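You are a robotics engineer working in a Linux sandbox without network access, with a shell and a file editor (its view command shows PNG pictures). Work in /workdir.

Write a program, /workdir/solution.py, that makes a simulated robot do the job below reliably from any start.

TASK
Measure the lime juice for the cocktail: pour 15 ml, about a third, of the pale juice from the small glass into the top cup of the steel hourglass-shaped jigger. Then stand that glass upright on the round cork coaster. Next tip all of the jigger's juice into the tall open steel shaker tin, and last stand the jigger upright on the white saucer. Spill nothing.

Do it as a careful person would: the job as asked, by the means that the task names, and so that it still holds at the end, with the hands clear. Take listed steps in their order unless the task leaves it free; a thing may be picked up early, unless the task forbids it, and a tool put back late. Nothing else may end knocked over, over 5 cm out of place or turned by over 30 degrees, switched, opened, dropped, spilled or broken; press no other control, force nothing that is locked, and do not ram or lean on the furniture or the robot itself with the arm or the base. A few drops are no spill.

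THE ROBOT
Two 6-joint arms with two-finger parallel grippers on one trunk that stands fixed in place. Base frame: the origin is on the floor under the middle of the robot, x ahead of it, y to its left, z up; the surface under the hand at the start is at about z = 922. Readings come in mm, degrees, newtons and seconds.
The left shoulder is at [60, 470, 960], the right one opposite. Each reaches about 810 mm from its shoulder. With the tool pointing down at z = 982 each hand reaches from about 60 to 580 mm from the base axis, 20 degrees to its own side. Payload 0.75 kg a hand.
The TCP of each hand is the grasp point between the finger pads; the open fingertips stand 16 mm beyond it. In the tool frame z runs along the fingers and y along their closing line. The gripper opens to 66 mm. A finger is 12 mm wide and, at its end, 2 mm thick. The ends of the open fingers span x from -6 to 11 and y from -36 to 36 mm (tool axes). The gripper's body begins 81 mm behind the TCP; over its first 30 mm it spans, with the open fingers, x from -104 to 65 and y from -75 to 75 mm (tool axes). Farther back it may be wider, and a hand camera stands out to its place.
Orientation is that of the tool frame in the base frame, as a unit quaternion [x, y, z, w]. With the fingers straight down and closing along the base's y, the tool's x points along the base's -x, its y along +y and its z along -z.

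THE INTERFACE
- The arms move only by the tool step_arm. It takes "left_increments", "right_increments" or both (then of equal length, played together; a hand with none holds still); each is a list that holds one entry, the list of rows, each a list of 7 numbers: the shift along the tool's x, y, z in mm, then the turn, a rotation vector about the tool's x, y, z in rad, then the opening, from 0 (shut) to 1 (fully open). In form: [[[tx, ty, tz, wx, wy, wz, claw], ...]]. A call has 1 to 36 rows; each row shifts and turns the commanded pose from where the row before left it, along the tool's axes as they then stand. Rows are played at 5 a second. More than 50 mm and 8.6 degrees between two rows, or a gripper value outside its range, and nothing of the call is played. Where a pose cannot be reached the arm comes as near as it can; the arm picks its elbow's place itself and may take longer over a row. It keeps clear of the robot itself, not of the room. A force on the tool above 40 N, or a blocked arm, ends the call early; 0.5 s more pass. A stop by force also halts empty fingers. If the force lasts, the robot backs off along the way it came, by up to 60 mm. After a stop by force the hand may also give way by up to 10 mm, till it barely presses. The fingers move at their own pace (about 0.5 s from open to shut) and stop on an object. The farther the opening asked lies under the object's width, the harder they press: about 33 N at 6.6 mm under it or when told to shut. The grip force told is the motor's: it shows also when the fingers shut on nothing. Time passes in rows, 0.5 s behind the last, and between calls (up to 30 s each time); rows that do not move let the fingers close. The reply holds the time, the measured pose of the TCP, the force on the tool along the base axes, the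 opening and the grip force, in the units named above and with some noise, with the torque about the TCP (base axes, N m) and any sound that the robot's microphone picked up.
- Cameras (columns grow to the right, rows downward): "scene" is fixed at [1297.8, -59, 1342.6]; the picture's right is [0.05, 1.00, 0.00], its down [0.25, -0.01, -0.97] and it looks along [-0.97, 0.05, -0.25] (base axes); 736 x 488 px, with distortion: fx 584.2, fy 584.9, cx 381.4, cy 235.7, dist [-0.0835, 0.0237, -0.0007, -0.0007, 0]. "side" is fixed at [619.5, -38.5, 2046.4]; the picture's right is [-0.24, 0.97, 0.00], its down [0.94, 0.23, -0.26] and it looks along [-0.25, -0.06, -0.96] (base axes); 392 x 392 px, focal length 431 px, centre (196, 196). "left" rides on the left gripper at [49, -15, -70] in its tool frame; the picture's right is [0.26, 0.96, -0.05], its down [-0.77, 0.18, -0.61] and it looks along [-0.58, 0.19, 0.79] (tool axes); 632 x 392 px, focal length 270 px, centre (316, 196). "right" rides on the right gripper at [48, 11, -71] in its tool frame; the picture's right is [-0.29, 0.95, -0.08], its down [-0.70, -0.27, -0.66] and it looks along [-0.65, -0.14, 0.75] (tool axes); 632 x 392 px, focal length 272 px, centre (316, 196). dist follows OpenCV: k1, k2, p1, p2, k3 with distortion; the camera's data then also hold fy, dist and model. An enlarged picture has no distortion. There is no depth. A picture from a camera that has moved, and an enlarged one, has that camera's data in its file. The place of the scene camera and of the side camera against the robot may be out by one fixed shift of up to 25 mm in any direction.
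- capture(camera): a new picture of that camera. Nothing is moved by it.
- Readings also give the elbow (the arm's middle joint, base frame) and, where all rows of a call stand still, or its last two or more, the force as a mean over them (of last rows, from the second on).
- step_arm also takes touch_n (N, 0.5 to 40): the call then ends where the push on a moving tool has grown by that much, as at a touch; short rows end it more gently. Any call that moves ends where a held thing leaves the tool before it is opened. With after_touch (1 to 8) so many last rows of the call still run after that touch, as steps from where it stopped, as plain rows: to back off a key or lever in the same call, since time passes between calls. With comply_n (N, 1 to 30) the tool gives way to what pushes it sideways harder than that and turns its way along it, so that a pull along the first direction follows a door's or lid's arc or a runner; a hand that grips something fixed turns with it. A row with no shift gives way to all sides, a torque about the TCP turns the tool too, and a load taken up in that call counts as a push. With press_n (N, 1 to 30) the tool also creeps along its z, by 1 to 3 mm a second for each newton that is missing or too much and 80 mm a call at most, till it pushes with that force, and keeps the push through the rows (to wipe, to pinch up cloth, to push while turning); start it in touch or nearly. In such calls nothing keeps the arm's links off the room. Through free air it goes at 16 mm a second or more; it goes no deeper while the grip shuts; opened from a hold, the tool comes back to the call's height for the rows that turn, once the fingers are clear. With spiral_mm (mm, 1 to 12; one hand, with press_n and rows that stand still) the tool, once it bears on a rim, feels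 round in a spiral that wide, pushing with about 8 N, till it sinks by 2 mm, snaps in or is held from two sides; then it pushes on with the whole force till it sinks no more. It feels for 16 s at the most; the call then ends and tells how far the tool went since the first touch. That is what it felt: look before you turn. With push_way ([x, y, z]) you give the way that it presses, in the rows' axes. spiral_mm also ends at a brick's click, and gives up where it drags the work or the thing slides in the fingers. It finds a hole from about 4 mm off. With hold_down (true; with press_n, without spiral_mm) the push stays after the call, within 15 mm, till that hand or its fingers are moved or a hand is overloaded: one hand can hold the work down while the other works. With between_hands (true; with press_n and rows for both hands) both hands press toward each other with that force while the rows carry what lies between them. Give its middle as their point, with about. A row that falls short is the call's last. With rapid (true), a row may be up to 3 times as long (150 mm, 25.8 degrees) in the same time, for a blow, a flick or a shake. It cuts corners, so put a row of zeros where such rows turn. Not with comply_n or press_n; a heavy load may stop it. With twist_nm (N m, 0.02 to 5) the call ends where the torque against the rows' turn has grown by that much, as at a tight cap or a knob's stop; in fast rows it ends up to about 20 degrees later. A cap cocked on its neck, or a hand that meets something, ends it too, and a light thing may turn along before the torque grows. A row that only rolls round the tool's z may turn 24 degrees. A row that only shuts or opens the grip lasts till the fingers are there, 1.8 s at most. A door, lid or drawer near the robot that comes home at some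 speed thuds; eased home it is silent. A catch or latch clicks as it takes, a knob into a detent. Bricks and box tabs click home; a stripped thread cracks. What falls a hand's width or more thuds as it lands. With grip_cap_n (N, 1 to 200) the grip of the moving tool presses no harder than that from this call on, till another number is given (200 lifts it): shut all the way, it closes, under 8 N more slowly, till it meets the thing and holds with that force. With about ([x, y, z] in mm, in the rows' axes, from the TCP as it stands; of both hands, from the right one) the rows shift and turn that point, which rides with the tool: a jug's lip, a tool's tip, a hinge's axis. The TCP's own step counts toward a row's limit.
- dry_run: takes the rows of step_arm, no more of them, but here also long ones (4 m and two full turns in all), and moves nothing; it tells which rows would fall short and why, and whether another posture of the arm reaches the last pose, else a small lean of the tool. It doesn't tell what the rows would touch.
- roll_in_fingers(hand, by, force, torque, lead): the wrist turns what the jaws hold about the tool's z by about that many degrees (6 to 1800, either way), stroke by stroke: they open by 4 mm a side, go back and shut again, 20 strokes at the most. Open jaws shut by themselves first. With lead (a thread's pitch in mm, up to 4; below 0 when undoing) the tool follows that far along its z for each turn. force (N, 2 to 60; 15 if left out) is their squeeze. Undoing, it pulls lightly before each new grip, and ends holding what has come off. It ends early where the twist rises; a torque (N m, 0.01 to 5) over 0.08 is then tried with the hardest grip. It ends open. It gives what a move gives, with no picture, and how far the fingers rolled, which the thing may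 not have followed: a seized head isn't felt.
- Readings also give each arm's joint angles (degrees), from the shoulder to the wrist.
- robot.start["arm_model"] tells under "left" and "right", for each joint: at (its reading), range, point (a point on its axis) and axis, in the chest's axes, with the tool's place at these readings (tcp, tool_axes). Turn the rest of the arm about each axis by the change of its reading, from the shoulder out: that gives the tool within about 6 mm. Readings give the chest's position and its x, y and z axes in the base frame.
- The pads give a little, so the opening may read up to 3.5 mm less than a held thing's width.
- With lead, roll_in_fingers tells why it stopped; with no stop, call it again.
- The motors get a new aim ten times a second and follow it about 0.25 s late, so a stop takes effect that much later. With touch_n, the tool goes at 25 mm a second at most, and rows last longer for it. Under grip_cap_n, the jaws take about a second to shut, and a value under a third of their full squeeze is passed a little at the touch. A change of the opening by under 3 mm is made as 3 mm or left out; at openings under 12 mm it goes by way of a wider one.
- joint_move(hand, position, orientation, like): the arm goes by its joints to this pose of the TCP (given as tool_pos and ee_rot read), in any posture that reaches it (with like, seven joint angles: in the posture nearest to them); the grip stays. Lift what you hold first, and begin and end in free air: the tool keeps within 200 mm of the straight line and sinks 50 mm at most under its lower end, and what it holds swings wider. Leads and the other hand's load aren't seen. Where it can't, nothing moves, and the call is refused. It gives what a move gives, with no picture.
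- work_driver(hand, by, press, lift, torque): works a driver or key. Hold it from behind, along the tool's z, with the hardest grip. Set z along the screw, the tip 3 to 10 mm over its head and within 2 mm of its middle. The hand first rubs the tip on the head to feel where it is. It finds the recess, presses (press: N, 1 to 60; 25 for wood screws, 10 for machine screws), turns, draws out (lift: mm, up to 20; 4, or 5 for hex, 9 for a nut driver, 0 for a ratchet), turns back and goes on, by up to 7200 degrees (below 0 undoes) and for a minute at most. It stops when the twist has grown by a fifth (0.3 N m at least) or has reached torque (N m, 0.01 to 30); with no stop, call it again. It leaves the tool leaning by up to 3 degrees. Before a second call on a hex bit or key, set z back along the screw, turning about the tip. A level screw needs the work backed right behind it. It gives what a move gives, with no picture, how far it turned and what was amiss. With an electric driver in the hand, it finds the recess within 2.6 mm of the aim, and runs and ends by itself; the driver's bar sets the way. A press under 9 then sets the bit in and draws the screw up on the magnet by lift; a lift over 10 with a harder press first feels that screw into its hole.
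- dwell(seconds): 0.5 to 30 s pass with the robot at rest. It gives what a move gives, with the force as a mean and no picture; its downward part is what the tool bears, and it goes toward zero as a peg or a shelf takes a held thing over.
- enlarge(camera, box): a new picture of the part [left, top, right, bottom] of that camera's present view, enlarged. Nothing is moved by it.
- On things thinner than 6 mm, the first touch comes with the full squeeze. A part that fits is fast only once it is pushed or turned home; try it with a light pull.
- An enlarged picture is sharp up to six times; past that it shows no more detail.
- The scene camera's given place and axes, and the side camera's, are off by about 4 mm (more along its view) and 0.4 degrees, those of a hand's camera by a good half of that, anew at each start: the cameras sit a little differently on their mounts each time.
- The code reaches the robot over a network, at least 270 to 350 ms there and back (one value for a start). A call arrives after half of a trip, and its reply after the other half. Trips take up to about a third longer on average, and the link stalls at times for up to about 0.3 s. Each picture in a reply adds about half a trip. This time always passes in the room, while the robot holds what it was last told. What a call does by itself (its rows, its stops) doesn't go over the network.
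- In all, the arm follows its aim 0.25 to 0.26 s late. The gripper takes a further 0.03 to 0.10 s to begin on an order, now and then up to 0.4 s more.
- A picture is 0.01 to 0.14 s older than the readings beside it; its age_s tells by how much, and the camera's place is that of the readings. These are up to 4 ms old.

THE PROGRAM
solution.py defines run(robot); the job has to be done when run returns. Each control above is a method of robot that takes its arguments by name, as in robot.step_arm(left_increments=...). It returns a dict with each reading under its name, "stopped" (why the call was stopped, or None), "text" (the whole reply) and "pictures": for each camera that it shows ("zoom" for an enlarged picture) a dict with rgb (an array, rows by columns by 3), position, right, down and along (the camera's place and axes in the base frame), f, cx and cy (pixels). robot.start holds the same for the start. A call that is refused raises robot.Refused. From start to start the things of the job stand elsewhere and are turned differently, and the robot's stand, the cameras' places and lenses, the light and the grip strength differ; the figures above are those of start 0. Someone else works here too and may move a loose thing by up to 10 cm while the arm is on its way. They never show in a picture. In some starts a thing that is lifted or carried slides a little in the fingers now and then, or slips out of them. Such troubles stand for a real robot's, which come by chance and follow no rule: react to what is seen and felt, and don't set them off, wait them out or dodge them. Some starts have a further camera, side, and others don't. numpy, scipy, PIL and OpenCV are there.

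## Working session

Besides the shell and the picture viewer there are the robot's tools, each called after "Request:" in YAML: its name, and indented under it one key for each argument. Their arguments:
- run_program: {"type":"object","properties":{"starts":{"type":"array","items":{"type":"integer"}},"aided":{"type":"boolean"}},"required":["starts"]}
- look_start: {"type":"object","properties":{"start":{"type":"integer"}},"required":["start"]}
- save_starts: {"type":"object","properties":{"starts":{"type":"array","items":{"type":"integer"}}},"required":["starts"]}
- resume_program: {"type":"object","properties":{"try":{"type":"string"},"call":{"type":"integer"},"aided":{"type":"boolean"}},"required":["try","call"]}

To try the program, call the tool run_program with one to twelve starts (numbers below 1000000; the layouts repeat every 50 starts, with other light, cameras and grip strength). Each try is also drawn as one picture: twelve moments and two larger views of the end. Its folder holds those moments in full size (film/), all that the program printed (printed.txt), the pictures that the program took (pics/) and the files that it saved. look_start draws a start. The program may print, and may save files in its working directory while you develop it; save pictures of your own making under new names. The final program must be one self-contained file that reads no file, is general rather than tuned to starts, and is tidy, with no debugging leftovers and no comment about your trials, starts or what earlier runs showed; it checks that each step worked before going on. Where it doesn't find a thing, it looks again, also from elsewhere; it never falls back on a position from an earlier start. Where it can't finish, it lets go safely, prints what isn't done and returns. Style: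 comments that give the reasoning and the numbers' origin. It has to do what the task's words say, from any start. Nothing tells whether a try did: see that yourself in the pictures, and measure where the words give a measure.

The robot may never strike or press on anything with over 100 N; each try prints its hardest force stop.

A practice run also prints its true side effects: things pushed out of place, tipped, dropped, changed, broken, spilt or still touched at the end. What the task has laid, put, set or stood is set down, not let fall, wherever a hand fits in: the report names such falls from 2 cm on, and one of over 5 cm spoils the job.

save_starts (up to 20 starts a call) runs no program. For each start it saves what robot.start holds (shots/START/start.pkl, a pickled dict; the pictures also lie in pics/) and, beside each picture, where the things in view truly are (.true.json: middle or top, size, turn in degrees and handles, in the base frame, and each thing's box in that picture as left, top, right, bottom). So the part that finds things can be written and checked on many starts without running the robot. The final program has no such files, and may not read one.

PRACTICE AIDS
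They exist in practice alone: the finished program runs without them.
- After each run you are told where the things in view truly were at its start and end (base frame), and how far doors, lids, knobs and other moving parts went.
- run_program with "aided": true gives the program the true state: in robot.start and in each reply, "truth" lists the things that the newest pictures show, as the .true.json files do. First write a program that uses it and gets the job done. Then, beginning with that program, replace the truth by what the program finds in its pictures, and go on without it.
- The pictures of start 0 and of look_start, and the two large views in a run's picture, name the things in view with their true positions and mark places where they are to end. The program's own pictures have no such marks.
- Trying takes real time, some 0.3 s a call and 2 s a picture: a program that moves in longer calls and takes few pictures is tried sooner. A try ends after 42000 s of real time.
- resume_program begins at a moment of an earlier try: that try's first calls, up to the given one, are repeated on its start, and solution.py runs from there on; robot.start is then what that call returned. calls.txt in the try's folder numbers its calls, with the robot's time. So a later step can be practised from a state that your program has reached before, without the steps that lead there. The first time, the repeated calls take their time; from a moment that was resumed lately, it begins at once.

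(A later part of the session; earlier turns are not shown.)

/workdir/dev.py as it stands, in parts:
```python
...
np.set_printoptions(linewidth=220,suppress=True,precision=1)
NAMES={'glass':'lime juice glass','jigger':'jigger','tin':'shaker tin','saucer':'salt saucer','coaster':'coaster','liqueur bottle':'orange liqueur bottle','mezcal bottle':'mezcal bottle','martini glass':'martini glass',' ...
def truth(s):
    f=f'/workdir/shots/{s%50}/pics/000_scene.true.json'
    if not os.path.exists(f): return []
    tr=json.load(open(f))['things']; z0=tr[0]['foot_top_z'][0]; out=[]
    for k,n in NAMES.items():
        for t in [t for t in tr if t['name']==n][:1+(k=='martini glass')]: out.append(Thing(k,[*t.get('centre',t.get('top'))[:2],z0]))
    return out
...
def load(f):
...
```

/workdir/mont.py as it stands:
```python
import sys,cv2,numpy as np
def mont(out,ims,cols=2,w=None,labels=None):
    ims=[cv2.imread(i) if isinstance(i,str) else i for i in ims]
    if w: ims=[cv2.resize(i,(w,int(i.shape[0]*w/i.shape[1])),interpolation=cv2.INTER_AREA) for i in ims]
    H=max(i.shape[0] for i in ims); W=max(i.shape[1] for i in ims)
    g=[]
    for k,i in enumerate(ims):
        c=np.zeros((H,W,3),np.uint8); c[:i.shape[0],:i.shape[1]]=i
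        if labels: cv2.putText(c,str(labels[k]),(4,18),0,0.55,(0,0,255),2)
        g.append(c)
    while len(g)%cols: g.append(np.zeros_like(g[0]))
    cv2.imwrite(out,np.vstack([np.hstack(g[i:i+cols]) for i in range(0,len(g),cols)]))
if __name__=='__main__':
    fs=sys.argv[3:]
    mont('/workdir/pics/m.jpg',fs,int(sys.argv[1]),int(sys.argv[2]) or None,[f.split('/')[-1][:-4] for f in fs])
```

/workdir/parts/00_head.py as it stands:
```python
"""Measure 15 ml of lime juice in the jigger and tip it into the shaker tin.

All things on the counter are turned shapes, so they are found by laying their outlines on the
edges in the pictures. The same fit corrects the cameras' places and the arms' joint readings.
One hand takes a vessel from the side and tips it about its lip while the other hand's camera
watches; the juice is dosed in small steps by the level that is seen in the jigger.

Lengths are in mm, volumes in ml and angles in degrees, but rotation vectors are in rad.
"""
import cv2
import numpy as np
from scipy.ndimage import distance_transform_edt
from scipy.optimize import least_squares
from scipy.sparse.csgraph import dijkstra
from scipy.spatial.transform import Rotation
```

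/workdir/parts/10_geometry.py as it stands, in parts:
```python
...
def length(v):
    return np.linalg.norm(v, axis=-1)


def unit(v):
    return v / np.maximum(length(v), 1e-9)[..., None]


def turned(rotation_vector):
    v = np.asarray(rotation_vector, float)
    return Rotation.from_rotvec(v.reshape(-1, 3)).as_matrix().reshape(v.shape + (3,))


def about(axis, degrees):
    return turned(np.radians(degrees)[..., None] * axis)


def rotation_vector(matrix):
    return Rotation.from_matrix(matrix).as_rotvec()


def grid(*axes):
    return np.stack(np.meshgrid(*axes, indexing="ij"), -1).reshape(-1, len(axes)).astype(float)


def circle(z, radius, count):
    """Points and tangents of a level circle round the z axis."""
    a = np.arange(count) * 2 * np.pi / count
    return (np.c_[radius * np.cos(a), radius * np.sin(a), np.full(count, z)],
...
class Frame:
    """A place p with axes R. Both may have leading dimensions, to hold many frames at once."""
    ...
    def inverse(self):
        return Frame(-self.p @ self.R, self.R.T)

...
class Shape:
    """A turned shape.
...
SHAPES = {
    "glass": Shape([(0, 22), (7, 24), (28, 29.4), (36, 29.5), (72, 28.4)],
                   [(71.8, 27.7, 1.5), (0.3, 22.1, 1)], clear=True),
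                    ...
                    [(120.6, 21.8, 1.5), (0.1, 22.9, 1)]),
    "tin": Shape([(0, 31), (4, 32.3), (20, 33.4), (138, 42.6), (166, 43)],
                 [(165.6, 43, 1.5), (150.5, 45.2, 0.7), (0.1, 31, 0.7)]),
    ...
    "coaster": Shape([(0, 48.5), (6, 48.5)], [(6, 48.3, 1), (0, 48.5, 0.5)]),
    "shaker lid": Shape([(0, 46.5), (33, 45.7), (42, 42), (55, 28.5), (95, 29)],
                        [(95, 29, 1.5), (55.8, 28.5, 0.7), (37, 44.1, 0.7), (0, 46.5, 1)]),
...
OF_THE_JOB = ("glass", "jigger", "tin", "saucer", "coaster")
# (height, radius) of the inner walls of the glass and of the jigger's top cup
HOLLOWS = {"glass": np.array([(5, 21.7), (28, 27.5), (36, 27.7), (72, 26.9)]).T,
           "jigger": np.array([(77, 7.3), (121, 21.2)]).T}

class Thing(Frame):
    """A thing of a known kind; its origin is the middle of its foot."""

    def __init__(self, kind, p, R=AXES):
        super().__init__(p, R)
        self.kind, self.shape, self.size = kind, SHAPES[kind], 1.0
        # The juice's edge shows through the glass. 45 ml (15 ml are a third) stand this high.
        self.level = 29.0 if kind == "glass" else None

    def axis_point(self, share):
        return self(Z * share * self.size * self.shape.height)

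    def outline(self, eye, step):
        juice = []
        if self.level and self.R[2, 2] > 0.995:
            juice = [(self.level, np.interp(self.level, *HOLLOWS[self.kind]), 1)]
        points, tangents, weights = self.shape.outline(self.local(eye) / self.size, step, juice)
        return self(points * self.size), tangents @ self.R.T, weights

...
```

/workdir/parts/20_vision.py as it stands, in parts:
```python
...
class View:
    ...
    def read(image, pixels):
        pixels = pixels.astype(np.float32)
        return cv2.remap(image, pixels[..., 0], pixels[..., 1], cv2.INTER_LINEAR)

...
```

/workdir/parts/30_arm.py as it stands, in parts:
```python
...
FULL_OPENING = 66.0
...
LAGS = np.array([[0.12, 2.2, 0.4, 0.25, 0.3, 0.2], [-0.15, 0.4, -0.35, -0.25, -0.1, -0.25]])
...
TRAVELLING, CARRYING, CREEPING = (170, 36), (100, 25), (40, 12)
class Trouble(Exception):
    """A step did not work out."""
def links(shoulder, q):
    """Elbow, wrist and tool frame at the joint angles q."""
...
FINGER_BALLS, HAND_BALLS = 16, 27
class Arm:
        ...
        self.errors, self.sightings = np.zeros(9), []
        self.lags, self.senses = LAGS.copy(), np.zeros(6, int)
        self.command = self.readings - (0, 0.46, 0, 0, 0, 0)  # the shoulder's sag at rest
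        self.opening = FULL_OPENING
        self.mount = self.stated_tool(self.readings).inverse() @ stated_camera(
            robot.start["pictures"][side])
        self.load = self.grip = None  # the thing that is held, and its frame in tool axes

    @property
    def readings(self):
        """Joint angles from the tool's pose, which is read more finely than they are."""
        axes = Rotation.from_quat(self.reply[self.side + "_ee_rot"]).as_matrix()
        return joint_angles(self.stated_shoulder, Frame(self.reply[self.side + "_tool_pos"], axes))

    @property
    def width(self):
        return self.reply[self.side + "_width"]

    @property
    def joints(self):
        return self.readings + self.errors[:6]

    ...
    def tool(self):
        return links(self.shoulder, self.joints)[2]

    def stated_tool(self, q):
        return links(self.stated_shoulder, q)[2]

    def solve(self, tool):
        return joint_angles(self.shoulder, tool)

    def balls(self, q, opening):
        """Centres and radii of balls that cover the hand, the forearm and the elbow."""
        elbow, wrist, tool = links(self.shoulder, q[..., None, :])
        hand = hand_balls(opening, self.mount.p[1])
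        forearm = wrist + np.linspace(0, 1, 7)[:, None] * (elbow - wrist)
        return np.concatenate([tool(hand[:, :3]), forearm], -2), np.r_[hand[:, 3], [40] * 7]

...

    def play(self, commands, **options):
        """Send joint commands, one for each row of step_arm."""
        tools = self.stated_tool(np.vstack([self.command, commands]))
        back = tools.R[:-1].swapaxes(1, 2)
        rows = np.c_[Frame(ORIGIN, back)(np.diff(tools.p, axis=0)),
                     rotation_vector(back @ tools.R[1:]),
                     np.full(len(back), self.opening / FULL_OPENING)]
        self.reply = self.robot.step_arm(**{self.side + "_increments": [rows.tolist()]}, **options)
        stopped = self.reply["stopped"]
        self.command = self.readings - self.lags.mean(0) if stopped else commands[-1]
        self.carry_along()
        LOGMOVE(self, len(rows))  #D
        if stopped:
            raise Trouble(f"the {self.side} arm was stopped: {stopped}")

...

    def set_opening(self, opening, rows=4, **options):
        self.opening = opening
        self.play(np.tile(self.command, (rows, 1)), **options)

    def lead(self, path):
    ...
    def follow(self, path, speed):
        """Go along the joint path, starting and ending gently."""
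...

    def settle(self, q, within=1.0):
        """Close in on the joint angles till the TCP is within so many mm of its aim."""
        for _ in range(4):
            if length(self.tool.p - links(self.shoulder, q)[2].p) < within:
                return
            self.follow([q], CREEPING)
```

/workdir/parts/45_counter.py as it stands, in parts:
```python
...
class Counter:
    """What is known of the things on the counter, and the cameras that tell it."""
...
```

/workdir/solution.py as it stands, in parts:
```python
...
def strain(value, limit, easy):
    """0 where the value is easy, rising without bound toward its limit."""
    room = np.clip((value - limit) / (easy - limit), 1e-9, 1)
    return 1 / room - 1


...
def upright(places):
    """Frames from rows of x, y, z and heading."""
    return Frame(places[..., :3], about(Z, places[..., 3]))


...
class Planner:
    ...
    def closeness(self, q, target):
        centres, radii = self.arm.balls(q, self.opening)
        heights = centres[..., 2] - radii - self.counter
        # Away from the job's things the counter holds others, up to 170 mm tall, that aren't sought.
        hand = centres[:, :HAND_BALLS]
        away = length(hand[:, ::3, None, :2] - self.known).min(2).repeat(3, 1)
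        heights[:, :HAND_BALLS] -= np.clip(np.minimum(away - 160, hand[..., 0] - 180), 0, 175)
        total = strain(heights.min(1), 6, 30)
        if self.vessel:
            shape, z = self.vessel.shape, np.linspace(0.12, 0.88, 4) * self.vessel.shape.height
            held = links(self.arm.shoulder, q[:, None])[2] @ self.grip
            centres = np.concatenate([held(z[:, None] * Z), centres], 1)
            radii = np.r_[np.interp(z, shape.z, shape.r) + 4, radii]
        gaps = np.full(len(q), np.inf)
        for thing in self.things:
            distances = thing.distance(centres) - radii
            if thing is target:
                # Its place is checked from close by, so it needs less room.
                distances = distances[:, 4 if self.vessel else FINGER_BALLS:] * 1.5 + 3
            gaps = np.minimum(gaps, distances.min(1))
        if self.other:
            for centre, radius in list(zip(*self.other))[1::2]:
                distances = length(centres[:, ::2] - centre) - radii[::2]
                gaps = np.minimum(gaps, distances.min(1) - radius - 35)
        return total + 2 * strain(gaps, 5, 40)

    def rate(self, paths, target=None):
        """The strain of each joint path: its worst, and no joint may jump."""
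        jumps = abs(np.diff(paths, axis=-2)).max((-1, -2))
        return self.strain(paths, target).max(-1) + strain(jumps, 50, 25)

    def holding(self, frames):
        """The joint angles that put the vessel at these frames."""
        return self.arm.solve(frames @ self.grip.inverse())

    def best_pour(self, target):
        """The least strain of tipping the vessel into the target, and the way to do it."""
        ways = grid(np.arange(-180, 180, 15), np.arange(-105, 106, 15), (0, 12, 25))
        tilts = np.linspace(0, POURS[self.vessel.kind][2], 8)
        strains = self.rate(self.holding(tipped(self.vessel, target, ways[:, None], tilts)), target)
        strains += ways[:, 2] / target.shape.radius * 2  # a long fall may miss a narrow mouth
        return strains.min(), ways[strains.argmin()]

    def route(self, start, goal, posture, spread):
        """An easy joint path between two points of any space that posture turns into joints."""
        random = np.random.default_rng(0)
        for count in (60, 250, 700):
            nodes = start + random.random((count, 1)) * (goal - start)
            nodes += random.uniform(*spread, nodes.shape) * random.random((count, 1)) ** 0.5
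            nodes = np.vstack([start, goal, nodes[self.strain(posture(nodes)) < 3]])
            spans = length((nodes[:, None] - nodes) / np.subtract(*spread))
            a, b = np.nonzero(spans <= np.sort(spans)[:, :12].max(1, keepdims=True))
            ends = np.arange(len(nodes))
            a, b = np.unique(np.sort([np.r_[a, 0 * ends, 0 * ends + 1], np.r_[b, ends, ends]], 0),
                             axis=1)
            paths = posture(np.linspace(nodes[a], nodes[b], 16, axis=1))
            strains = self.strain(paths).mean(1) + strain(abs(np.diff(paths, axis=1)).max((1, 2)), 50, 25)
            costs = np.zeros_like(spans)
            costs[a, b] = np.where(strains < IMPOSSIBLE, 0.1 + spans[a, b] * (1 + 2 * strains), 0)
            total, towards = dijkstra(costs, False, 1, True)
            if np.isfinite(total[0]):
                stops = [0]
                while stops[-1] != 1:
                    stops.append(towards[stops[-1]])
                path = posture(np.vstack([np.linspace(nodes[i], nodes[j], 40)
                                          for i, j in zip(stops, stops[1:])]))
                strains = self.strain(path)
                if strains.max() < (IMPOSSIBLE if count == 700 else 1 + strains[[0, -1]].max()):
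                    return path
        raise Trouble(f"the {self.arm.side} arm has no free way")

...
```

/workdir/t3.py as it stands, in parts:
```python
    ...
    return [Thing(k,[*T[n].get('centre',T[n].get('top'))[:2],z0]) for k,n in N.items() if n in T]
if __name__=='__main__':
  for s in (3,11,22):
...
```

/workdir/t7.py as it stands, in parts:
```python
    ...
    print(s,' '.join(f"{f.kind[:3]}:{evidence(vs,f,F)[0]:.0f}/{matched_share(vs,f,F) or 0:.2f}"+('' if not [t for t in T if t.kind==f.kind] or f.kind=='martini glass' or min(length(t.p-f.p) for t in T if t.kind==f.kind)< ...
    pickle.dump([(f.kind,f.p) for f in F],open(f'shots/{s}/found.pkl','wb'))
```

View /workdir/pics/m.jpg

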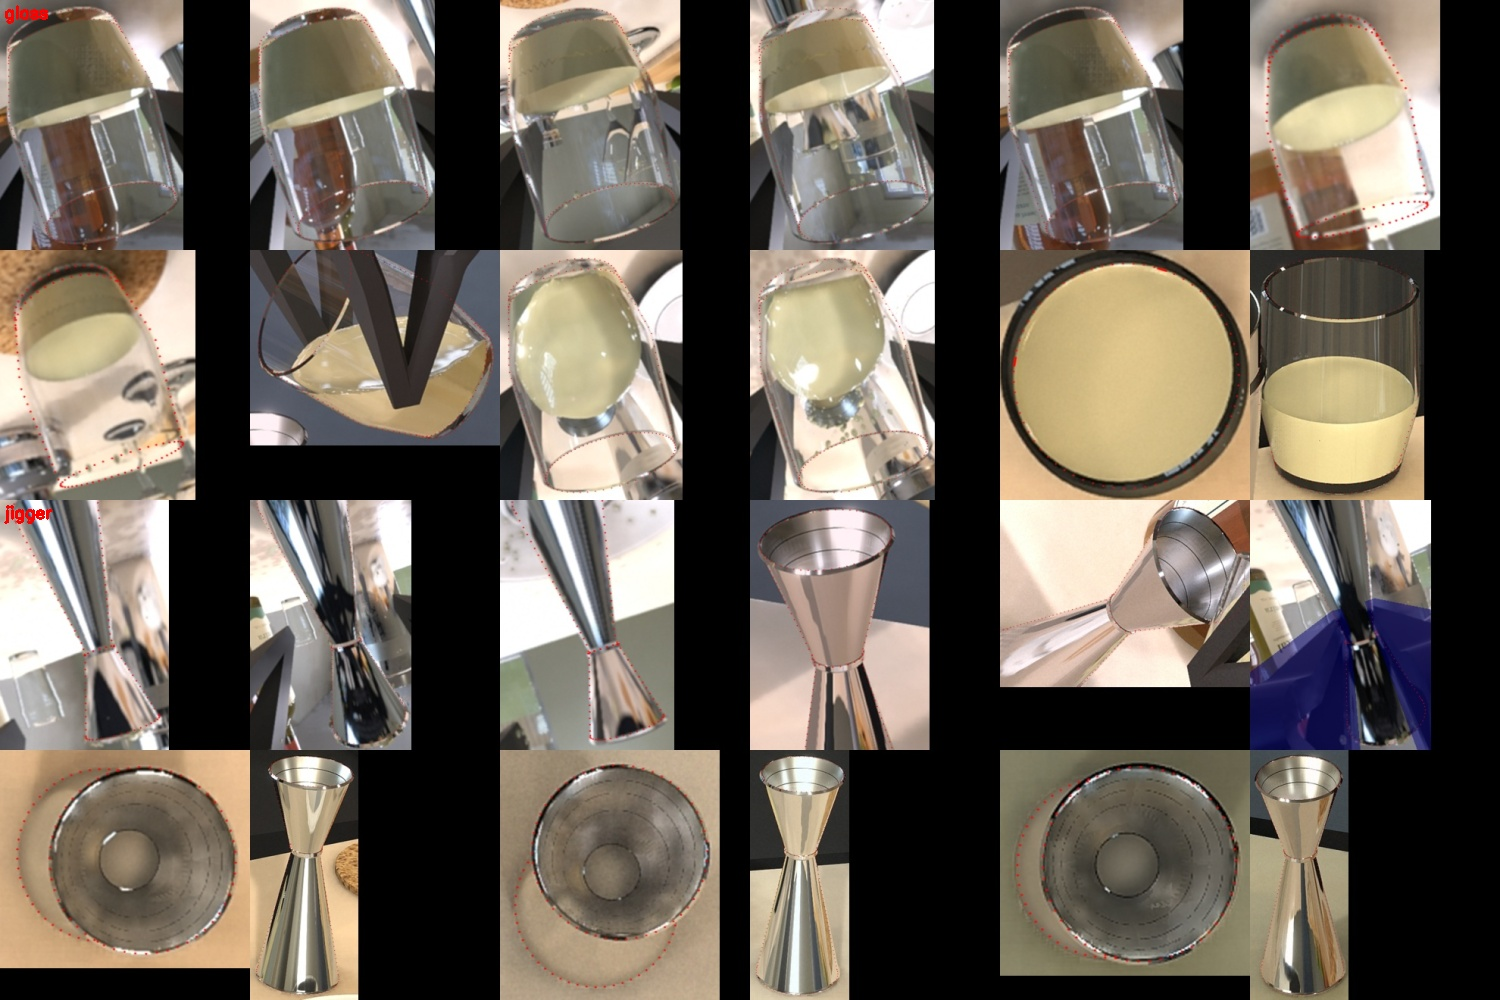

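```bash
cd /workdir && python3 - <<'EOF'
def sub(f,a,b):
    s=open(f).read(); assert a in s,(f,a); open(f,'w').write(s.replace(a,b))
g='parts/10_geometry.py'
s=open(g).read()
a=s.index('    "glass": Shape('); b=s.index('    "tin": Shape(')
s=s[:a]+'''    "glass": Shape([(0, 23), (28.2, 29.7), (72.4, 26.8)], [(0.2, 23, 1), (4.5, 24.1, 0.7)],
                   [(72.2, 26.8, 1.2)], clear=True),
    "jigger": Shape([(0, 22.6), (73, 7.7), (77, 8.2), (121.6, 22)],
                    [(121.4, 21.9, 1.5), (77, 8.7, 1.5), (0.1, 22.6, 1)]),
'''+s[b:]
a=s.index('HOLLOWS = '); b=s.index('\n\nclass Thing')
s=s[:a]+'''HOLLOWS = {"glass": np.array([(4.5, 22.7), (28.2, 28.3), (72.4, 26.1)]).T,
           "jigger": np.array([(77, 7.4), (121.6, 21.4)]).T}
'''+s[b:]
s=s.replace('self.level = 29.0 if','self.level = 27.0 if')
s=s.replace('''def rotation_vector(matrix):
    return Rotation.from_matrix(matrix).as_rotvec()
''','''def rotation_vector(matrix):
    return Rotation.from_matrix(matrix).as_rotvec()


def bearing(v):
    return np.degrees(np.arctan2(v[..., 1], v[..., 0]))


def wrapped(degrees):
    return (degrees + 180) % 360 - 180
''')
s=s.replace('''    def axis_point(self, share):''','''    @property
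    def tilt(self):
        return np.degrees(np.arccos(min(self.R[2, 2], 1)))

    def axis_point(self, share):''').replace('if self.level and self.R[2, 2] > 0.995:','if self.level and self.tilt < 4:')
open(g,'w').write(s)
sub('parts/00_head.py','import cv2\n','from collections import namedtuple\n\nimport cv2\n')
sub('parts/30_arm.py','''        self.reply = self.robot.step_arm(**{self.side + "_increments": [rows.tolist()]}, **options)''','''        self.reply = self.robot.step_arm(**{self.side + "_increments": [rows.round(6).tolist()]})''')
sub('parts/30_arm.py','def play(self, commands, **options):','def play(self, commands):')
sub('parts/30_arm.py','''    def set_opening(self, opening, rows=4, **options):
        self.opening = opening
        self.play(np.tile(self.command, (rows, 1)), **options)
''','''    def set_opening(self, opening):
        self.opening = opening
        self.play(np.tile(self.command, (4, 1)))  # the fingers need up to 1 s

    def relax(self, lags):
        """Stop pressing: put each joint's command in the middle of its friction."""
        self.lags = lags
        self.play(np.linspace(self.command, self.readings - lags.mean(0), 3))

    def roll(self, twists):
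        """Turn only the last joint, to one angle for each row. Friction holds the others still."""
        senses = (np.diff(np.r_[self.joints[5], twists]) > 0).astype(int)
        commands = np.tile(self.command, (len(twists), 1))
        commands[:, 5] = twists - self.errors[5] - LAGS[senses, 5]
        self.play(commands)
        self.senses[5] = senses[-1]
''')
open('parts/30_arm.py','a').write('''
    def line(self, goal, speed=CREEPING, within=None):
        """Move the tool straight to a frame."""
        start, shares = self.tool, np.linspace(0, 1, 12)[1:, None]
        path = self.solve(Frame(start.p + shares * (goal.p - start.p),
                                turned(shares * rotation_vector(goal.R @ start.R.T)) @ start.R))
        self.follow(path, speed)
        if within:
            self.settle(path[-1], within)
''')
sub('parts/30_arm.py','''    def settle(self, q, within=1.0):''','''    def settle(self, q, within):''')
sub('parts/30_arm.py','for _ in range(4):\n            if length(self.tool.p','for _ in range(6):\n            if length(self.tool.p')
EOF
cat > parts/40_plan.py <<'EOF'

# ---------------------------------------------------------------------------------------------
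# Planning
# ---------------------------------------------------------------------------------------------

# How a vessel may be held: the fingers' pitch below level, the height, and its width there. The
# glass is taken just over its belly, the jigger at its waist or, to reach past things, by its cup.
Hold = namedtuple("Hold", "pitch height width")
HOLDS = {"glass": [Hold(pitch, 45, 57) for pitch in (22, 26, 30, 35, 42, 50, 60, 70, 80, 90, 105)],
         "jigger": [Hold(pitch, 74, 17) for pitch in (10, 16, 22, 28, 34, 40)]
         + [Hold(pitch, 104, 35) for pitch in (10, 20, 28, 35, 42, 50)]}
# A vessel waits poised at a tilt that spills nothing, and is tipped as far as its last tilt by a
# roll of the wrist alone. At the aim tilt it runs hardest; its lip is then inset from the near rim
# of what it fills and at a height over it. The stream lands some 20 mm ahead of the lip.
Pour = namedtuple("Pour", "poised aim last insets heights")
POURS = {"glass": Pour(44, 72, 78, (14,), (12, 16, 20)),
         "jigger": Pour(18, 65, 104, (38, 30), (40, 50, 60, 72))}
STAND_OFF = 85  # the open hand looks at a vessel from this far back before it closes in
LIFT = 32  # clears the saucer's rim and the bottle cap
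SEAT = 6  # the coaster's top and the saucer's well lie this high
REST = np.array([0.0, -30, 80, 0, 110, 0])  # drawn up, behind the counter's edge
IMPOSSIBLE = 1e4  # a strain above this is beyond some limit
RELAY = 5  # the strain that is worth setting a vessel down and taking it anew
Leg = namedtuple("Leg", "arm hold pours foot")


def strain(value, limit, easy):
    """0 where the value is easy, rising without bound toward its limit."""
    return 1 / np.clip((value - limit) / (easy - limit), 1e-9, 1) - 1


def upright(places):
    """Frames from rows of x, y, z and heading."""
    return Frame(places[..., :3], about(Z, places[..., 3]))


def grip_of(hold):
    """The vessel's frame in tool axes."""
    return Frame(hold.height * Z, about(Y, 90 + hold.pitch)).inverse()


def roll_for(tool, grip, tilt):
    """How far the tool must roll for the held vessel to have that tilt, to the same side."""
    axis, up = grip.R[:, 2], tool.R[..., 2, :]
    now = wrapped(bearing(axis) - bearing(up))
    cosine = ((np.cos(np.radians(tilt)) - axis[2] * up[..., 2])
              / np.maximum(length(axis[:2]) * length(up[..., :2]), 1e-9))
    return np.sign(now) * np.degrees(np.arccos(np.clip(cosine, -1, 1))) - now


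class Planner:
    """Rates and chooses the moves of one arm: as it is, or as if it had a vessel in some hold."""

    def __init__(self, counter, arm, vessel=None, hold=None):
        self.arm, self.z, self.vessel = arm, counter.z, vessel or arm.load
        self.grip, self.width = (grip_of(hold), hold.width) if hold else (arm.grip, arm.width)
        self.things = [thing for thing in counter.things if thing is not self.vessel]
        self.known = np.array([thing.p[:2] for thing in counter.things if thing.kind in OF_THE_JOB])
        other = counter.other(arm)
        self.other = list(zip(*other.balls(other.joints, other.width)))[1::2]

    def strain(self, q, loaded, target=None):
        """How hard each posture is. The hand and its load may come close to the target."""
        total = (strain(abs(q[..., 0]), 130, 110) + strain(q[..., 1], 68, 60)
                 + strain(q[..., 1], -80, -60) + strain(q[..., 2], 165, 150)
                 + strain(q[..., 2], 24, 50)  # a stretched arm sags and can't correct
                 + strain(q[..., 4], 10, 24) + strain(q[..., 4], 122, 112)  # nor a straight wrist
                 + strain(abs(q[..., 3]), 170, 150) + strain(abs(q[..., 5]), 171, 160))
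        possible = total < IMPOSSIBLE
        total[possible] += self.closeness(q[possible], loaded, target)
        return total

    def closeness(self, q, loaded, target):
        centres, radii = self.arm.balls(q, self.width if loaded else FULL_OPENING)
        # The target is looked at from close by, so it needs less room than the usual 40 mm.
        room = np.where(np.arange(len(radii)) < FINGER_BALLS, 12, 25)
        if loaded:
            shape = self.vessel.shape
            z = np.linspace(18, shape.height - 18, 5)
            held = links(self.arm.shoulder, q[:, None])[2] @ self.grip
            centres = np.concatenate([centres, held(z[:, None] * Z)], 1)
            radii, room = np.r_[radii, np.interp(z, shape.z, shape.r) + 2], np.r_[room, [6] * 5]
        heights = centres[..., 2] - radii - self.z
        # Away from the job's things the counter holds others, up to 170 mm tall, that aren't sought.
        hand = centres[:, :HAND_BALLS]
        away = length(hand[:, ::3, None, :2] - self.known).min(2).repeat(3, 1)
        heights[:, :HAND_BALLS] -= np.clip(np.minimum(away - 170, hand[..., 0] - 200), 0, 175)
        gaps = np.ones(len(q))
        for thing in self.things:
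            distances = (thing.distance(centres) - radii) / (room if thing is target else 40)
            gaps = np.minimum(gaps, distances.min(1))
        for centre, radius in self.other:
            distances = length(centres[:, ::2] - centre) - radii[::2] - radius
            gaps = np.minimum(gaps, distances.min(1) / 40 - 1)
        return strain(heights.min(1), 6, 28) + 1.5 * strain(gaps, 0.12, 1)

    def rate(self, paths, loaded, target=None):
        """The strain of each joint path: its worst, and no joint may jump."""
        jumps = abs(np.diff(paths, axis=-2)).max((-1, -2))
        return self.strain(paths, loaded, target).max(-1) + strain(jumps, 60, 35)

    def holding(self, frames):
        """The joint angles that put the vessel at these frames."""
        return self.arm.solve(frames @ self.grip.inverse())

    def best_stand(self, foot, base=None):
        """The least strain of taking or leaving the vessel there, and the heading that gives it."""
        headings = np.arange(-180, 180, 5.0)
        tools = Frame(foot, about(Z, headings[:, None])) @ self.grip.inverse()
        back = np.linspace(STAND_OFF, 0, 4)[:, None] * tools.R[..., 2]
        places = np.concatenate([tools.p - back, tools.p + LIFT * Z], 1)
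        paths = self.arm.solve(Frame(places, tools.R))
        strains = self.rate(paths, False, base) + abs(paths[:, -1, 3:]).sum(1) / 1000
        return strains.min(), headings[strains.argmin()]

    def pour_paths(self, target, ways):
        """Joint paths from upright beside the target to poised (the 5th point) and on to the end.

        A way is the heading of the stream, the vessel's spin about its axis, inset and height.
        """
        vessel, pour = self.vessel, POURS[self.vessel.kind]
        heading, spin, inset, height = ways.T[..., None]
        ahead = about(Z, heading)[..., 0]
        lip = Frame(target.axis_point(1) + height[..., None] * Z
                    + (inset[..., None] - target.size * target.shape.r[-1]) * ahead,
                    about(Z, heading) @ about(Y, pour.aim))
        to_foot = -vessel.size * np.array([vessel.shape.r[-1], 0, vessel.shape.height])
        aimed = lip @ Frame(to_foot, about(Z, spin)) @ self.grip.inverse()
        tilts = np.r_[[pour.poised] * 4, np.linspace(pour.poised, pour.last, 6)]
        axes = aimed.R @ about(Z, roll_for(aimed, self.grip, tilts))
        axis = axes @ self.grip.R[:, 2]
        righting = unit(np.cross(axis, Z)) * np.arccos(np.clip(axis[..., 2:], -1, 1))
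        shares = np.r_[np.linspace(1, 0, 5), [0] * 5][:, None]
        paths = self.arm.solve(Frame(aimed.p + shares * (10 * Z - 35 * ahead),
                                     turned(shares * righting) @ axes))
        return paths, abs(np.degrees(length(righting)) - tilts).max(1) < 1

    def best_pour(self, target):
        """The least strain of tipping the vessel into the target, and the way to do it."""
        pour = POURS[self.vessel.kind]
        spins = np.outer((1, -1), (50, 60, 70, 80, 90, 100)).ravel()
        ways = grid(np.arange(-180, 180, 10), spins, pour.insets, pour.heights)
        paths, reached = self.pour_paths(target, ways)
        strains = np.full(len(ways), np.inf)
        strains[reached] = self.rate(paths[reached], True, target)
        # A long fall may miss a narrow mouth, and the lip swerves unless the spin is near 90.
        strains += (ways[:, 3] - pour.heights[0] + pour.insets[0] - ways[:, 2]) * 2 / target.shape.radius
        strains += ((abs(ways[:, 1]) - 90) / 40) ** 2
        return strains.min(), ways[strains.argmin()]

    def route(self, start, goal, posture, low, high):
        """An easy joint path between two points of any space that posture turns into joints.

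        It leads through points that are scattered from low to high around the straight way.
        """
        random, loaded = np.random.default_rng(0), self.vessel is not None
        found = []
        for count in (80, 300, 900):
            nodes = start + random.random((count, 1)) * (goal - start)
            nodes += random.uniform(low, high, nodes.shape) * random.random((count, 1)) ** 0.5
            nodes = np.vstack([start, goal, nodes[self.strain(posture(nodes), loaded) < 6]])
            spans = length((nodes[:, None] - nodes) / np.subtract(high, low))
            linked = spans <= np.sort(spans)[:, :12].max(1)
            linked[:2] = True
            a, b = np.nonzero(np.triu(linked | linked.T, 1))
            paths = posture(np.linspace(nodes[a], nodes[b], 18, axis=1))
            strains = (self.strain(paths[:, 1:], loaded).mean(1)
                       + strain(abs(np.diff(paths, axis=1)).max((1, 2)), 50, 25))
            costs = np.zeros_like(spans)
            costs[a, b] = np.where(strains < IMPOSSIBLE, 0.1 + spans[a, b] * (1 + 3 * strains), 0)
            total, towards = dijkstra(costs, False, 1, True)
            if np.isfinite(total[0]):
                stops = [0]
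                while stops[-1] != 1:
                    stops.append(towards[stops[-1]])
                path = posture(np.vstack([np.linspace(nodes[i], nodes[j], 50)
                                          for i, j in zip(stops, stops[1:])]))
                strains = self.strain(path[2:], loaded)
                found.append((strains.max(), path))
                if strains.max() < 1 + strains[[0, -1]].max():
                    break
        worst, path = min(found, key=lambda pair: pair[0], default=(np.inf, None))
        LOG("route", self.arm.side, count, worst)  #D
        if worst > IMPOSSIBLE:
            raise Trouble(f"the {self.arm.side} arm has no free way")
        return path

    def viewpoints(self, point, distances, elevations, blockers=()):
        """Postures in which the hand camera looks at the point, the easiest first.

        blockers: centres and radii of balls that it has to see past, besides the things.
        """
        distance, elevation, heading, roll = grid(distances, elevations, np.arange(-180, 180, 15),
                                                  np.arange(-180, 180, 30)).T
        sight = about(Z, heading) @ about(Y, 90 + elevation) @ about(Z, roll)
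        # The fingers fill the picture's lower part, so it looks 12 degrees over its own axis.
        cameras = Frame(point - distance[:, None] * sight[..., 2], sight @ about(X, -12))
        q = self.arm.solve(cameras @ self.arm.mount.inverse())
        strains = self.strain(q, False) + distance / 150 + abs(elevation - elevations[0]) / 30
        strains += abs(q - self.arm.joints).sum(1) / 1000
        q, strains, eyes = (v[strains < IMPOSSIBLE] for v in (q, strains, cameras.p))
        if not len(q):
            raise Trouble(f"the {self.arm.side} hand finds no place to look from")
        line = np.linspace(point, eyes, 16, axis=1)[:, 2:]
        gaps = [thing.distance(line) for thing in self.things if thing.distance(point) > 40]
        gaps += [length(line - centre) - radius for centre, radius in zip(*blockers)]
        return q[np.argsort(strains + np.minimum(strain(np.min(gaps, (0, 2)), 0, 25), 10))]


def free_spots(counter, vessel):
    """Free places for the vessel. They lie between things, so there is counter under them."""
    feet = np.array([(*thing.p[:2], counter.z) for thing in counter.standing
                     if thing.kind in OF_THE_JOB + ("shaker lid", "liqueur bottle")])
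    spots = []
    for spot in np.linspace(feet[:, None], feet, 7).reshape(-1, 3):
        if (all(length(spot - thing.p) > thing.shape.radius + vessel.shape.radius + 15
                for thing in counter.standing if thing is not vessel)
                and all(length(spot - other) > 35 for other in spots)):
            spots.append(spot)
    return spots


def next_leg(counter, vessel, target, base):
    """The first leg of the easiest way to pour into the target, if any, and end on the base.

    Where no one hold serves for all of it, the vessel is set down on the counter in between.
    """
    holders = [(arm, hold) for arm in counter.arms.values() for hold in HOLDS[vessel.kind]]
    planners = [Planner(counter, arm, vessel, hold) for arm, hold in holders]
    firm = np.array([hold.height == holders[0][1].height for _, hold in holders])
    pours = np.array([planner.best_pour(target)[0] if target and is_firm else np.inf
                      for planner, is_firm in zip(planners, firm)])
    ends = [vessel.p, base.p + SEAT * Z]
    for feet in (ends, ends + free_spots(counter, vessel)):
        stands = np.array([[planner.best_stand(foot, base)[0] for foot in feet]
                           for planner in planners]) + ~firm[:, None]
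        plain = stands[:, :, None] + stands[:, None]  # by holder, from foot and to foot
        main = plain + pours[:, None, None] if target else plain
        extra = (plain.min(0) + RELAY) * (1 - np.eye(len(feet)))
        totals = extra[0, :, None] + main.min(0) + extra[:, 1]
        if totals.min() < RELAY:
            break
    if totals.min() > IMPOSSIBLE:
        raise Trouble(f"no arm has room to handle the {vessel.kind}")
    i, j = np.unravel_index(totals.argmin(), totals.shape)
    k, foot = (plain[:, 0, i].argmin(), feet[i]) if i else (main[:, 0, j].argmin(), feet[j])
    LOG("leg", vessel.kind, totals.min(), (int(i), int(j)), holders[k][0].side, holders[k][1], "take", stands[k, 0], "pour", pours[k], "put", stands[k, i or j], foot)  #D
    return Leg(*holders[k], pours=bool(target) and not i, foot=None if foot is ends[1] else foot)
EOF
cat > t8.py <<'EOF'
from dev import *
import dev
def LOG(*a): print('   ',*[f"{x:.1f}" if isinstance(x, (float, np.floating)) else tuple(x) if isinstance(x,tuple) else x for x in a[1:]],end='')
dev.LOG=LOG
class Fake:
    def __init__(s,k): s.start=pickle.load(open(f'shots/{k}/start.pkl','rb'))
def layout(s):
    T=truth(s)
    if not T: return None
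    F=[Thing(k,p) for k,p in pickle.load(open(f'shots/{s}/found.pkl','rb'))]
    for t in T:
        if t.kind!='martini glass':
            F=[f for f in F if f.kind!=t.kind]+[t]
    return F
def put(arm,q):
    t=arm.stated_tool(q); arm.reply=dict(arm.reply,**{arm.side+'_tool_pos':t.p,arm.side+'_ee_rot':Rotation.from_matrix(t.R).as_quat()})
if __name__=='__main__':
  for s in eval(sys.argv[1]):
    F=layout(s)
    if not F: continue
    c=Counter(Fake(s)); c.things=F; c.z=c['glass'].p[2]
    for a in c.arms.values(): put(a,REST)
    for v,t,b in (('glass','jigger','coaster'),('jigger','tin','saucer')):
        t0=time.time(); target=c[t]; print(s,end='')
        try:
            for _ in range(4):
                leg=next_leg(c,c[v],target,c[b])
                if leg.pours: print('',Planner(c,leg.arm,c[v],leg.hold).best_pour(target)[1],end=''); target=None
                c[v].p=c[b].p+6*Z if leg.foot is None else leg.foot
                if leg.foot is None and target is None: break
        except Trouble as e: print(' TROUBLE',e,end=''); c[v].p=c[b].p+6*Z
        print(f' {time.time()-t0:.0f}s',flush=True)
EOF
(python3 t8.py 'range(20)' > o1 2>&1 &  python3 t8.py 'range(20,40)' > o2 2>&1; wait); cat o1 o2 | sed 's/  */ /g; s/\[ *[0-9]\{3\}\.[0-9]* [-0-9. ]* 9[0-9. ]*\]//g'
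```

```text
1 glass 4.1 (0, 1) right (50, 45, 57) take 0.1 pour 3.8 put 0.1  [-180. -60. 14. 20.] 2s
1 jigger 1.8 (0, 1) right (22, 74, 17) take 0.2 pour 1.3 put 0.2  [ 50. -90. 38. 60.] 2s
2 glass 4.7 (0, 1) left (35, 45, 57) take 0.1 pour 4.4 put 0.2  [-150. 70. 14. 20.] 2s
2 TROUBLE no arm has room to handle the jigger 2s
3 glass 3.9 (0, 1) left (50, 45, 57) take 0.0 pour 3.8 put 0.0  [-140. 60. 14. 20.] 1s
3 jigger 7.9 (0, 1) right (10, 74, 17) take 0.6 pour 4.4 put 2.9  [ 50. -100. 38. 72.] 2s
4 glass 4.4 (0, 1) right (50, 45, 57) take 0.1 pour 3.8 put 0.4  [-70. 60. 14. 20.] 2s
4 jigger 2.5 (0, 1) right (28, 74, 17) take 0.2 pour 1.8 put 0.5  [ 60. -90. 38. 72.] 2s
5 glass 4.0 (0, 1) right (50, 45, 57) take 0.1 pour 3.8 put 0.0  [-80. 60. 14. 20.] 2s
5 jigger 6.2 (0, 1) right (40, 74, 17) take 0.4 pour 1.0 put 4.8  [100. -80. 38. 50.] 3s
7 glass 4.0 (0, 1) left (50, 45, 57) take 0.1 pour 3.8 put 0.1  [-150. 60. 14. 20.] 2s
7 jigger 3.7 (0, 1) right (16, 74, 17) take 0.3 pour 1.6 put 1.9  [ 50. -90. 38. 50.] 2s
9 glass 5.4 (0, 1) left (60, 45, 57) take 0.1 pour 4.5 put 0.8  [-180. 50. 14. 20.] 3s
9 jigger 1.8 (0, 1) right (28, 74, 17) take 0.2 pour 0.5 put 1.1  [ 70. -80. 38. 40.] 2s
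10 glass 6.5 (0, 1) left (26, 45, 57) take 2.3 pour 3.9 put 0.4  [-180. 70. 14. 20.] 3s
10 jigger 11.3 (0, 12) right (16, 74, 17) take 0.2 pour 5.6 put 0.2  [-60. 60. 38. 72.] jigger 0.2 (0, 1) left (34, 74, 17) take 0.1 pour inf put 0.1  2s
11 glass 4.0 (0, 1) left (50, 45, 57) take 0.1 pour 3.8 put 0.0  [-150. 60. 14. 20.] 2s
11 jigger 3.2 (0, 1) right (16, 74, 17) take 0.2 pour 1.9 put 1.1  [-70. 70. 38. 50.] 2s
12 glass 11.0 (0, 7) right (50, 45, 57) take 0.1 pour 3.8 put 0.2  [-180. -60. 14. 20.] glass 2.0 (0, 1) left (26, 45, 57) take 1.6 pour inf put 0.4  3s
12 jigger 3.0 (0, 1) right (28, 74, 17) take 0.2 pour 2.6 put 0.2  [ 60. -90. 38. 72.] 2s
13 glass 3.9 (0, 1) left (50, 45, 57) take 0.1 pour 3.8 put 0.0  [-150. 60. 14. 20.] 2s
13 TROUBLE no arm has room to handle the jigger 3s
14 glass 6.8 (0, 1) right (26, 45, 57) take 0.9 pour 3.9 put 2.0  [-10. 70. 14. 20.] 3s
14 jigger 3.3 (0, 1) right (16, 74, 17) take 0.3 pour 2.7 put 0.3  [-90. 60. 38. 72.] 2s
15 glass 4.8 (0, 1) left (35, 45, 57) take 0.2 pour 4.4 put 0.2  [-150. 70. 14. 20.] 2s
15 jigger 4.5 (0, 1) right (10, 74, 17) take 0.6 pour 0.3 put 3.6  [ 50. -90. 38. 40.] 2s
16 glass 4.4 (0, 1) left (50, 45, 57) take 0.5 pour 3.8 put 0.1  [-180. 60. 14. 20.] 2s
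16 jigger 0.8 (0, 1) right (16, 74, 17) take 0.3 pour 0.2 put 0.4  [ 60. -80. 38. 40.] 2s
18 glass 5.1 (0, 1) left (30, 45, 57) take 0.3 pour 4.6 put 0.2  [-150. 70. 14. 20.] 2s
18 jigger 5.9 (0, 1) right (10, 74, 17) take 1.8 pour 2.2 put 2.0  [-70. 70. 30. 60.] 2s
19 glass 4.0 (0, 1) left (50, 45, 57) take 0.0 pour 3.8 put 0.1  [-160. 60. 14. 20.] 2s
19 jigger 0.5 (0, 1) left (40, 74, 17) take 0.2 pour 0.3 put 0.0  [ 20. -70. 38. 40.] 2s
20 glass 12.9 (6, 1) right (60, 45, 57) take 0.1 pour 999999999.1 put 0.2  glass 7.6 (0, 1) left (22, 45, 57) take 3.1 pour 3.6 put 1.0  [-170. 50. 14. 20.] 5s
20 jigger 4.0 (0, 1) right (10, 74, 17) take 0.6 pour 0.3 put 3.2  [ 90. -90. 38. 40.] 1s
21 glass 4.7 (0, 1) right (35, 45, 57) take 0.2 pour 4.4 put 0.1  [-90. 70. 14. 20.] 2s
21 jigger 6.5 (0, 1) left (10, 74, 17) take 1.1 pour 3.0 put 2.4  [-130. 90. 30. 40.] 3s
22 glass 5.0 (0, 1) left (30, 45, 57) take 0.4 pour 4.4 put 0.2  [-180. 70. 14. 20.] 2s
22 jigger 0.5 (0, 1) right (28, 74, 17) take 0.1 pour 0.3 put 0.1  [-90. 70. 38. 40.] 2s
23 glass 4.1 (0, 1) right (50, 45, 57) take 0.2 pour 3.8 put 0.1  [120. -60. 14. 20.] 2s
23 jigger 0.5 (0, 1) right (28, 74, 17) take 0.2 pour 0.1 put 0.2  [-40. 80. 38. 40.] 2s
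24 TROUBLE no arm has room to handle the glass 2s
24 jigger 4.7 (0, 1) left (22, 74, 17) take 1.8 pour 0.1 put 2.8  [-140. 80. 38. 40.] 2s
25 glass 7.0 (0, 1) right (30, 45, 57) take 2.5 pour 4.4 put 0.2  [-80. 70. 14. 20.] 3s
25 jigger 0.5 (0, 1) right (40, 74, 17) take 0.1 pour 0.3 put 0.1  [-90. 70. 38. 40.] 2s
26 glass 4.7 (0, 1) right (42, 45, 57) take 0.2 pour 4.4 put 0.0  [-80. 50. 14. 20.] 2s
26 jigger 5.0 (0, 1) right (16, 74, 17) take 0.3 pour 4.5 put 0.2  [-80. 60. 38. 72.] 2s
27 glass 4.1 (0, 1) right (50, 45, 57) take 0.1 pour 3.8 put 0.2  [-80. 60. 14. 20.] 2s
27 jigger 1.7 (0, 1) right (22, 74, 17) take 0.3 pour 0.1 put 1.4  [ 30. -80. 38. 40.] 2s
28 glass 4.0 (0, 1) left (50, 45, 57) take 0.1 pour 3.8 put 0.1  [-170. 60. 14. 20.] 2s
28 jigger 0.8 (0, 1) left (16, 74, 17) take 0.3 pour 0.1 put 0.5  [-120. 80. 38. 40.] 2s
29 glass 4.9 (0, 1) left (50, 45, 57) take 0.9 pour 3.8 put 0.1  [-160. 60. 14. 20.] 2s
29 jigger 0.6 (0, 1) left (22, 74, 17) take 0.2 pour 0.1 put 0.3  [-130. 80. 38. 40.] 2s
30 glass 4.1 (0, 1) right (50, 45, 57) take 0.1 pour 3.8 put 0.2  [-160. -60. 14. 20.] 2s
30 jigger 2.8 (0, 1) right (10, 74, 17) take 0.6 pour 0.1 put 2.1  [ 40. -80. 38. 40.] 2s
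31 glass 4.4 (0, 1) left (50, 45, 57) take 0.5 pour 3.8 put 0.0  [-160. 60. 14. 20.] 2s
31 jigger 8.4 (0, 10) right (16, 74, 17) take 0.2 pour 2.3 put 0.2  [-80. 60. 38. 72.] jigger 0.6 (0, 1) left (22, 74, 17) take 0.2 pour inf put 0.4  3s
32 glass 3.9 (0, 1) left (50, 45, 57) take 0.0 pour 3.8 put 0.0  [-150. 60. 14. 20.] 1s
32 jigger 0.4 (0, 1) left (28, 74, 17) take 0.2 pour 0.1 put 0.1  [-140. 80. 38. 40.] 2s
33 glass 4.0 (0, 1) right (50, 45, 57) take 0.1 pour 3.8 put 0.0  [-120. 60. 14. 20.] 2s
33 jigger 3.0 (0, 1) right (16, 74, 17) take 0.3 pour 2.3 put 0.4  [-90. 60. 38. 72.] 2s
34 glass 4.3 (0, 1) left (50, 45, 57) take 0.3 pour 3.8 put 0.1  [-140. 60. 14. 20.] 2s
34 jigger 7.3 (0, 1) left (16, 74, 17) take 0.3 pour 0.1 put 7.0  [-100. 80. 38. 40.] 3s
35 glass 4.8 (0, 1) left (50, 45, 57) take 0.9 pour 3.8 put 0.1  [-170. 60. 14. 20.] 2s
35 jigger 7.2 (0, 13) right (28, 74, 17) take 0.2 pour 1.6 put 0.2  [-90. 70. 38. 40.] jigger 0.3 (0, 1) left (28, 74, 17) take 0.2 pour inf put 0.1  3s
36 glass 4.8 (0, 1) right (42, 45, 57) take 0.2 pour 4.5 put 0.1  [-100. 60. 14. 20.] 2s
36 jigger 7.5 (0, 1) right (10, 74, 17) take 1.3 pour 0.1 put 6.2  [ 50. -80. 38. 40.] 3s
37 glass 38.3 (0, 1) right (60, 45, 57) take 10.2 pour 4.5 put 23.5  [-180. -50. 14. 20.] 3s
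37 jigger 2.5 (0, 1) left (16, 74, 17) take 0.3 pour 0.2 put 2.1  [ 20. -80. 38. 40.] 2s
38 glass 4.0 (0, 1) right (50, 45, 57) take 0.2 pour 3.8 put 0.1  [-80. 60. 14. 20.] 2s
38 jigger 3.0 (0, 1) right (28, 74, 17) take 0.2 pour 1.9 put 1.0  [-90. 70. 30. 40.] 2s
```

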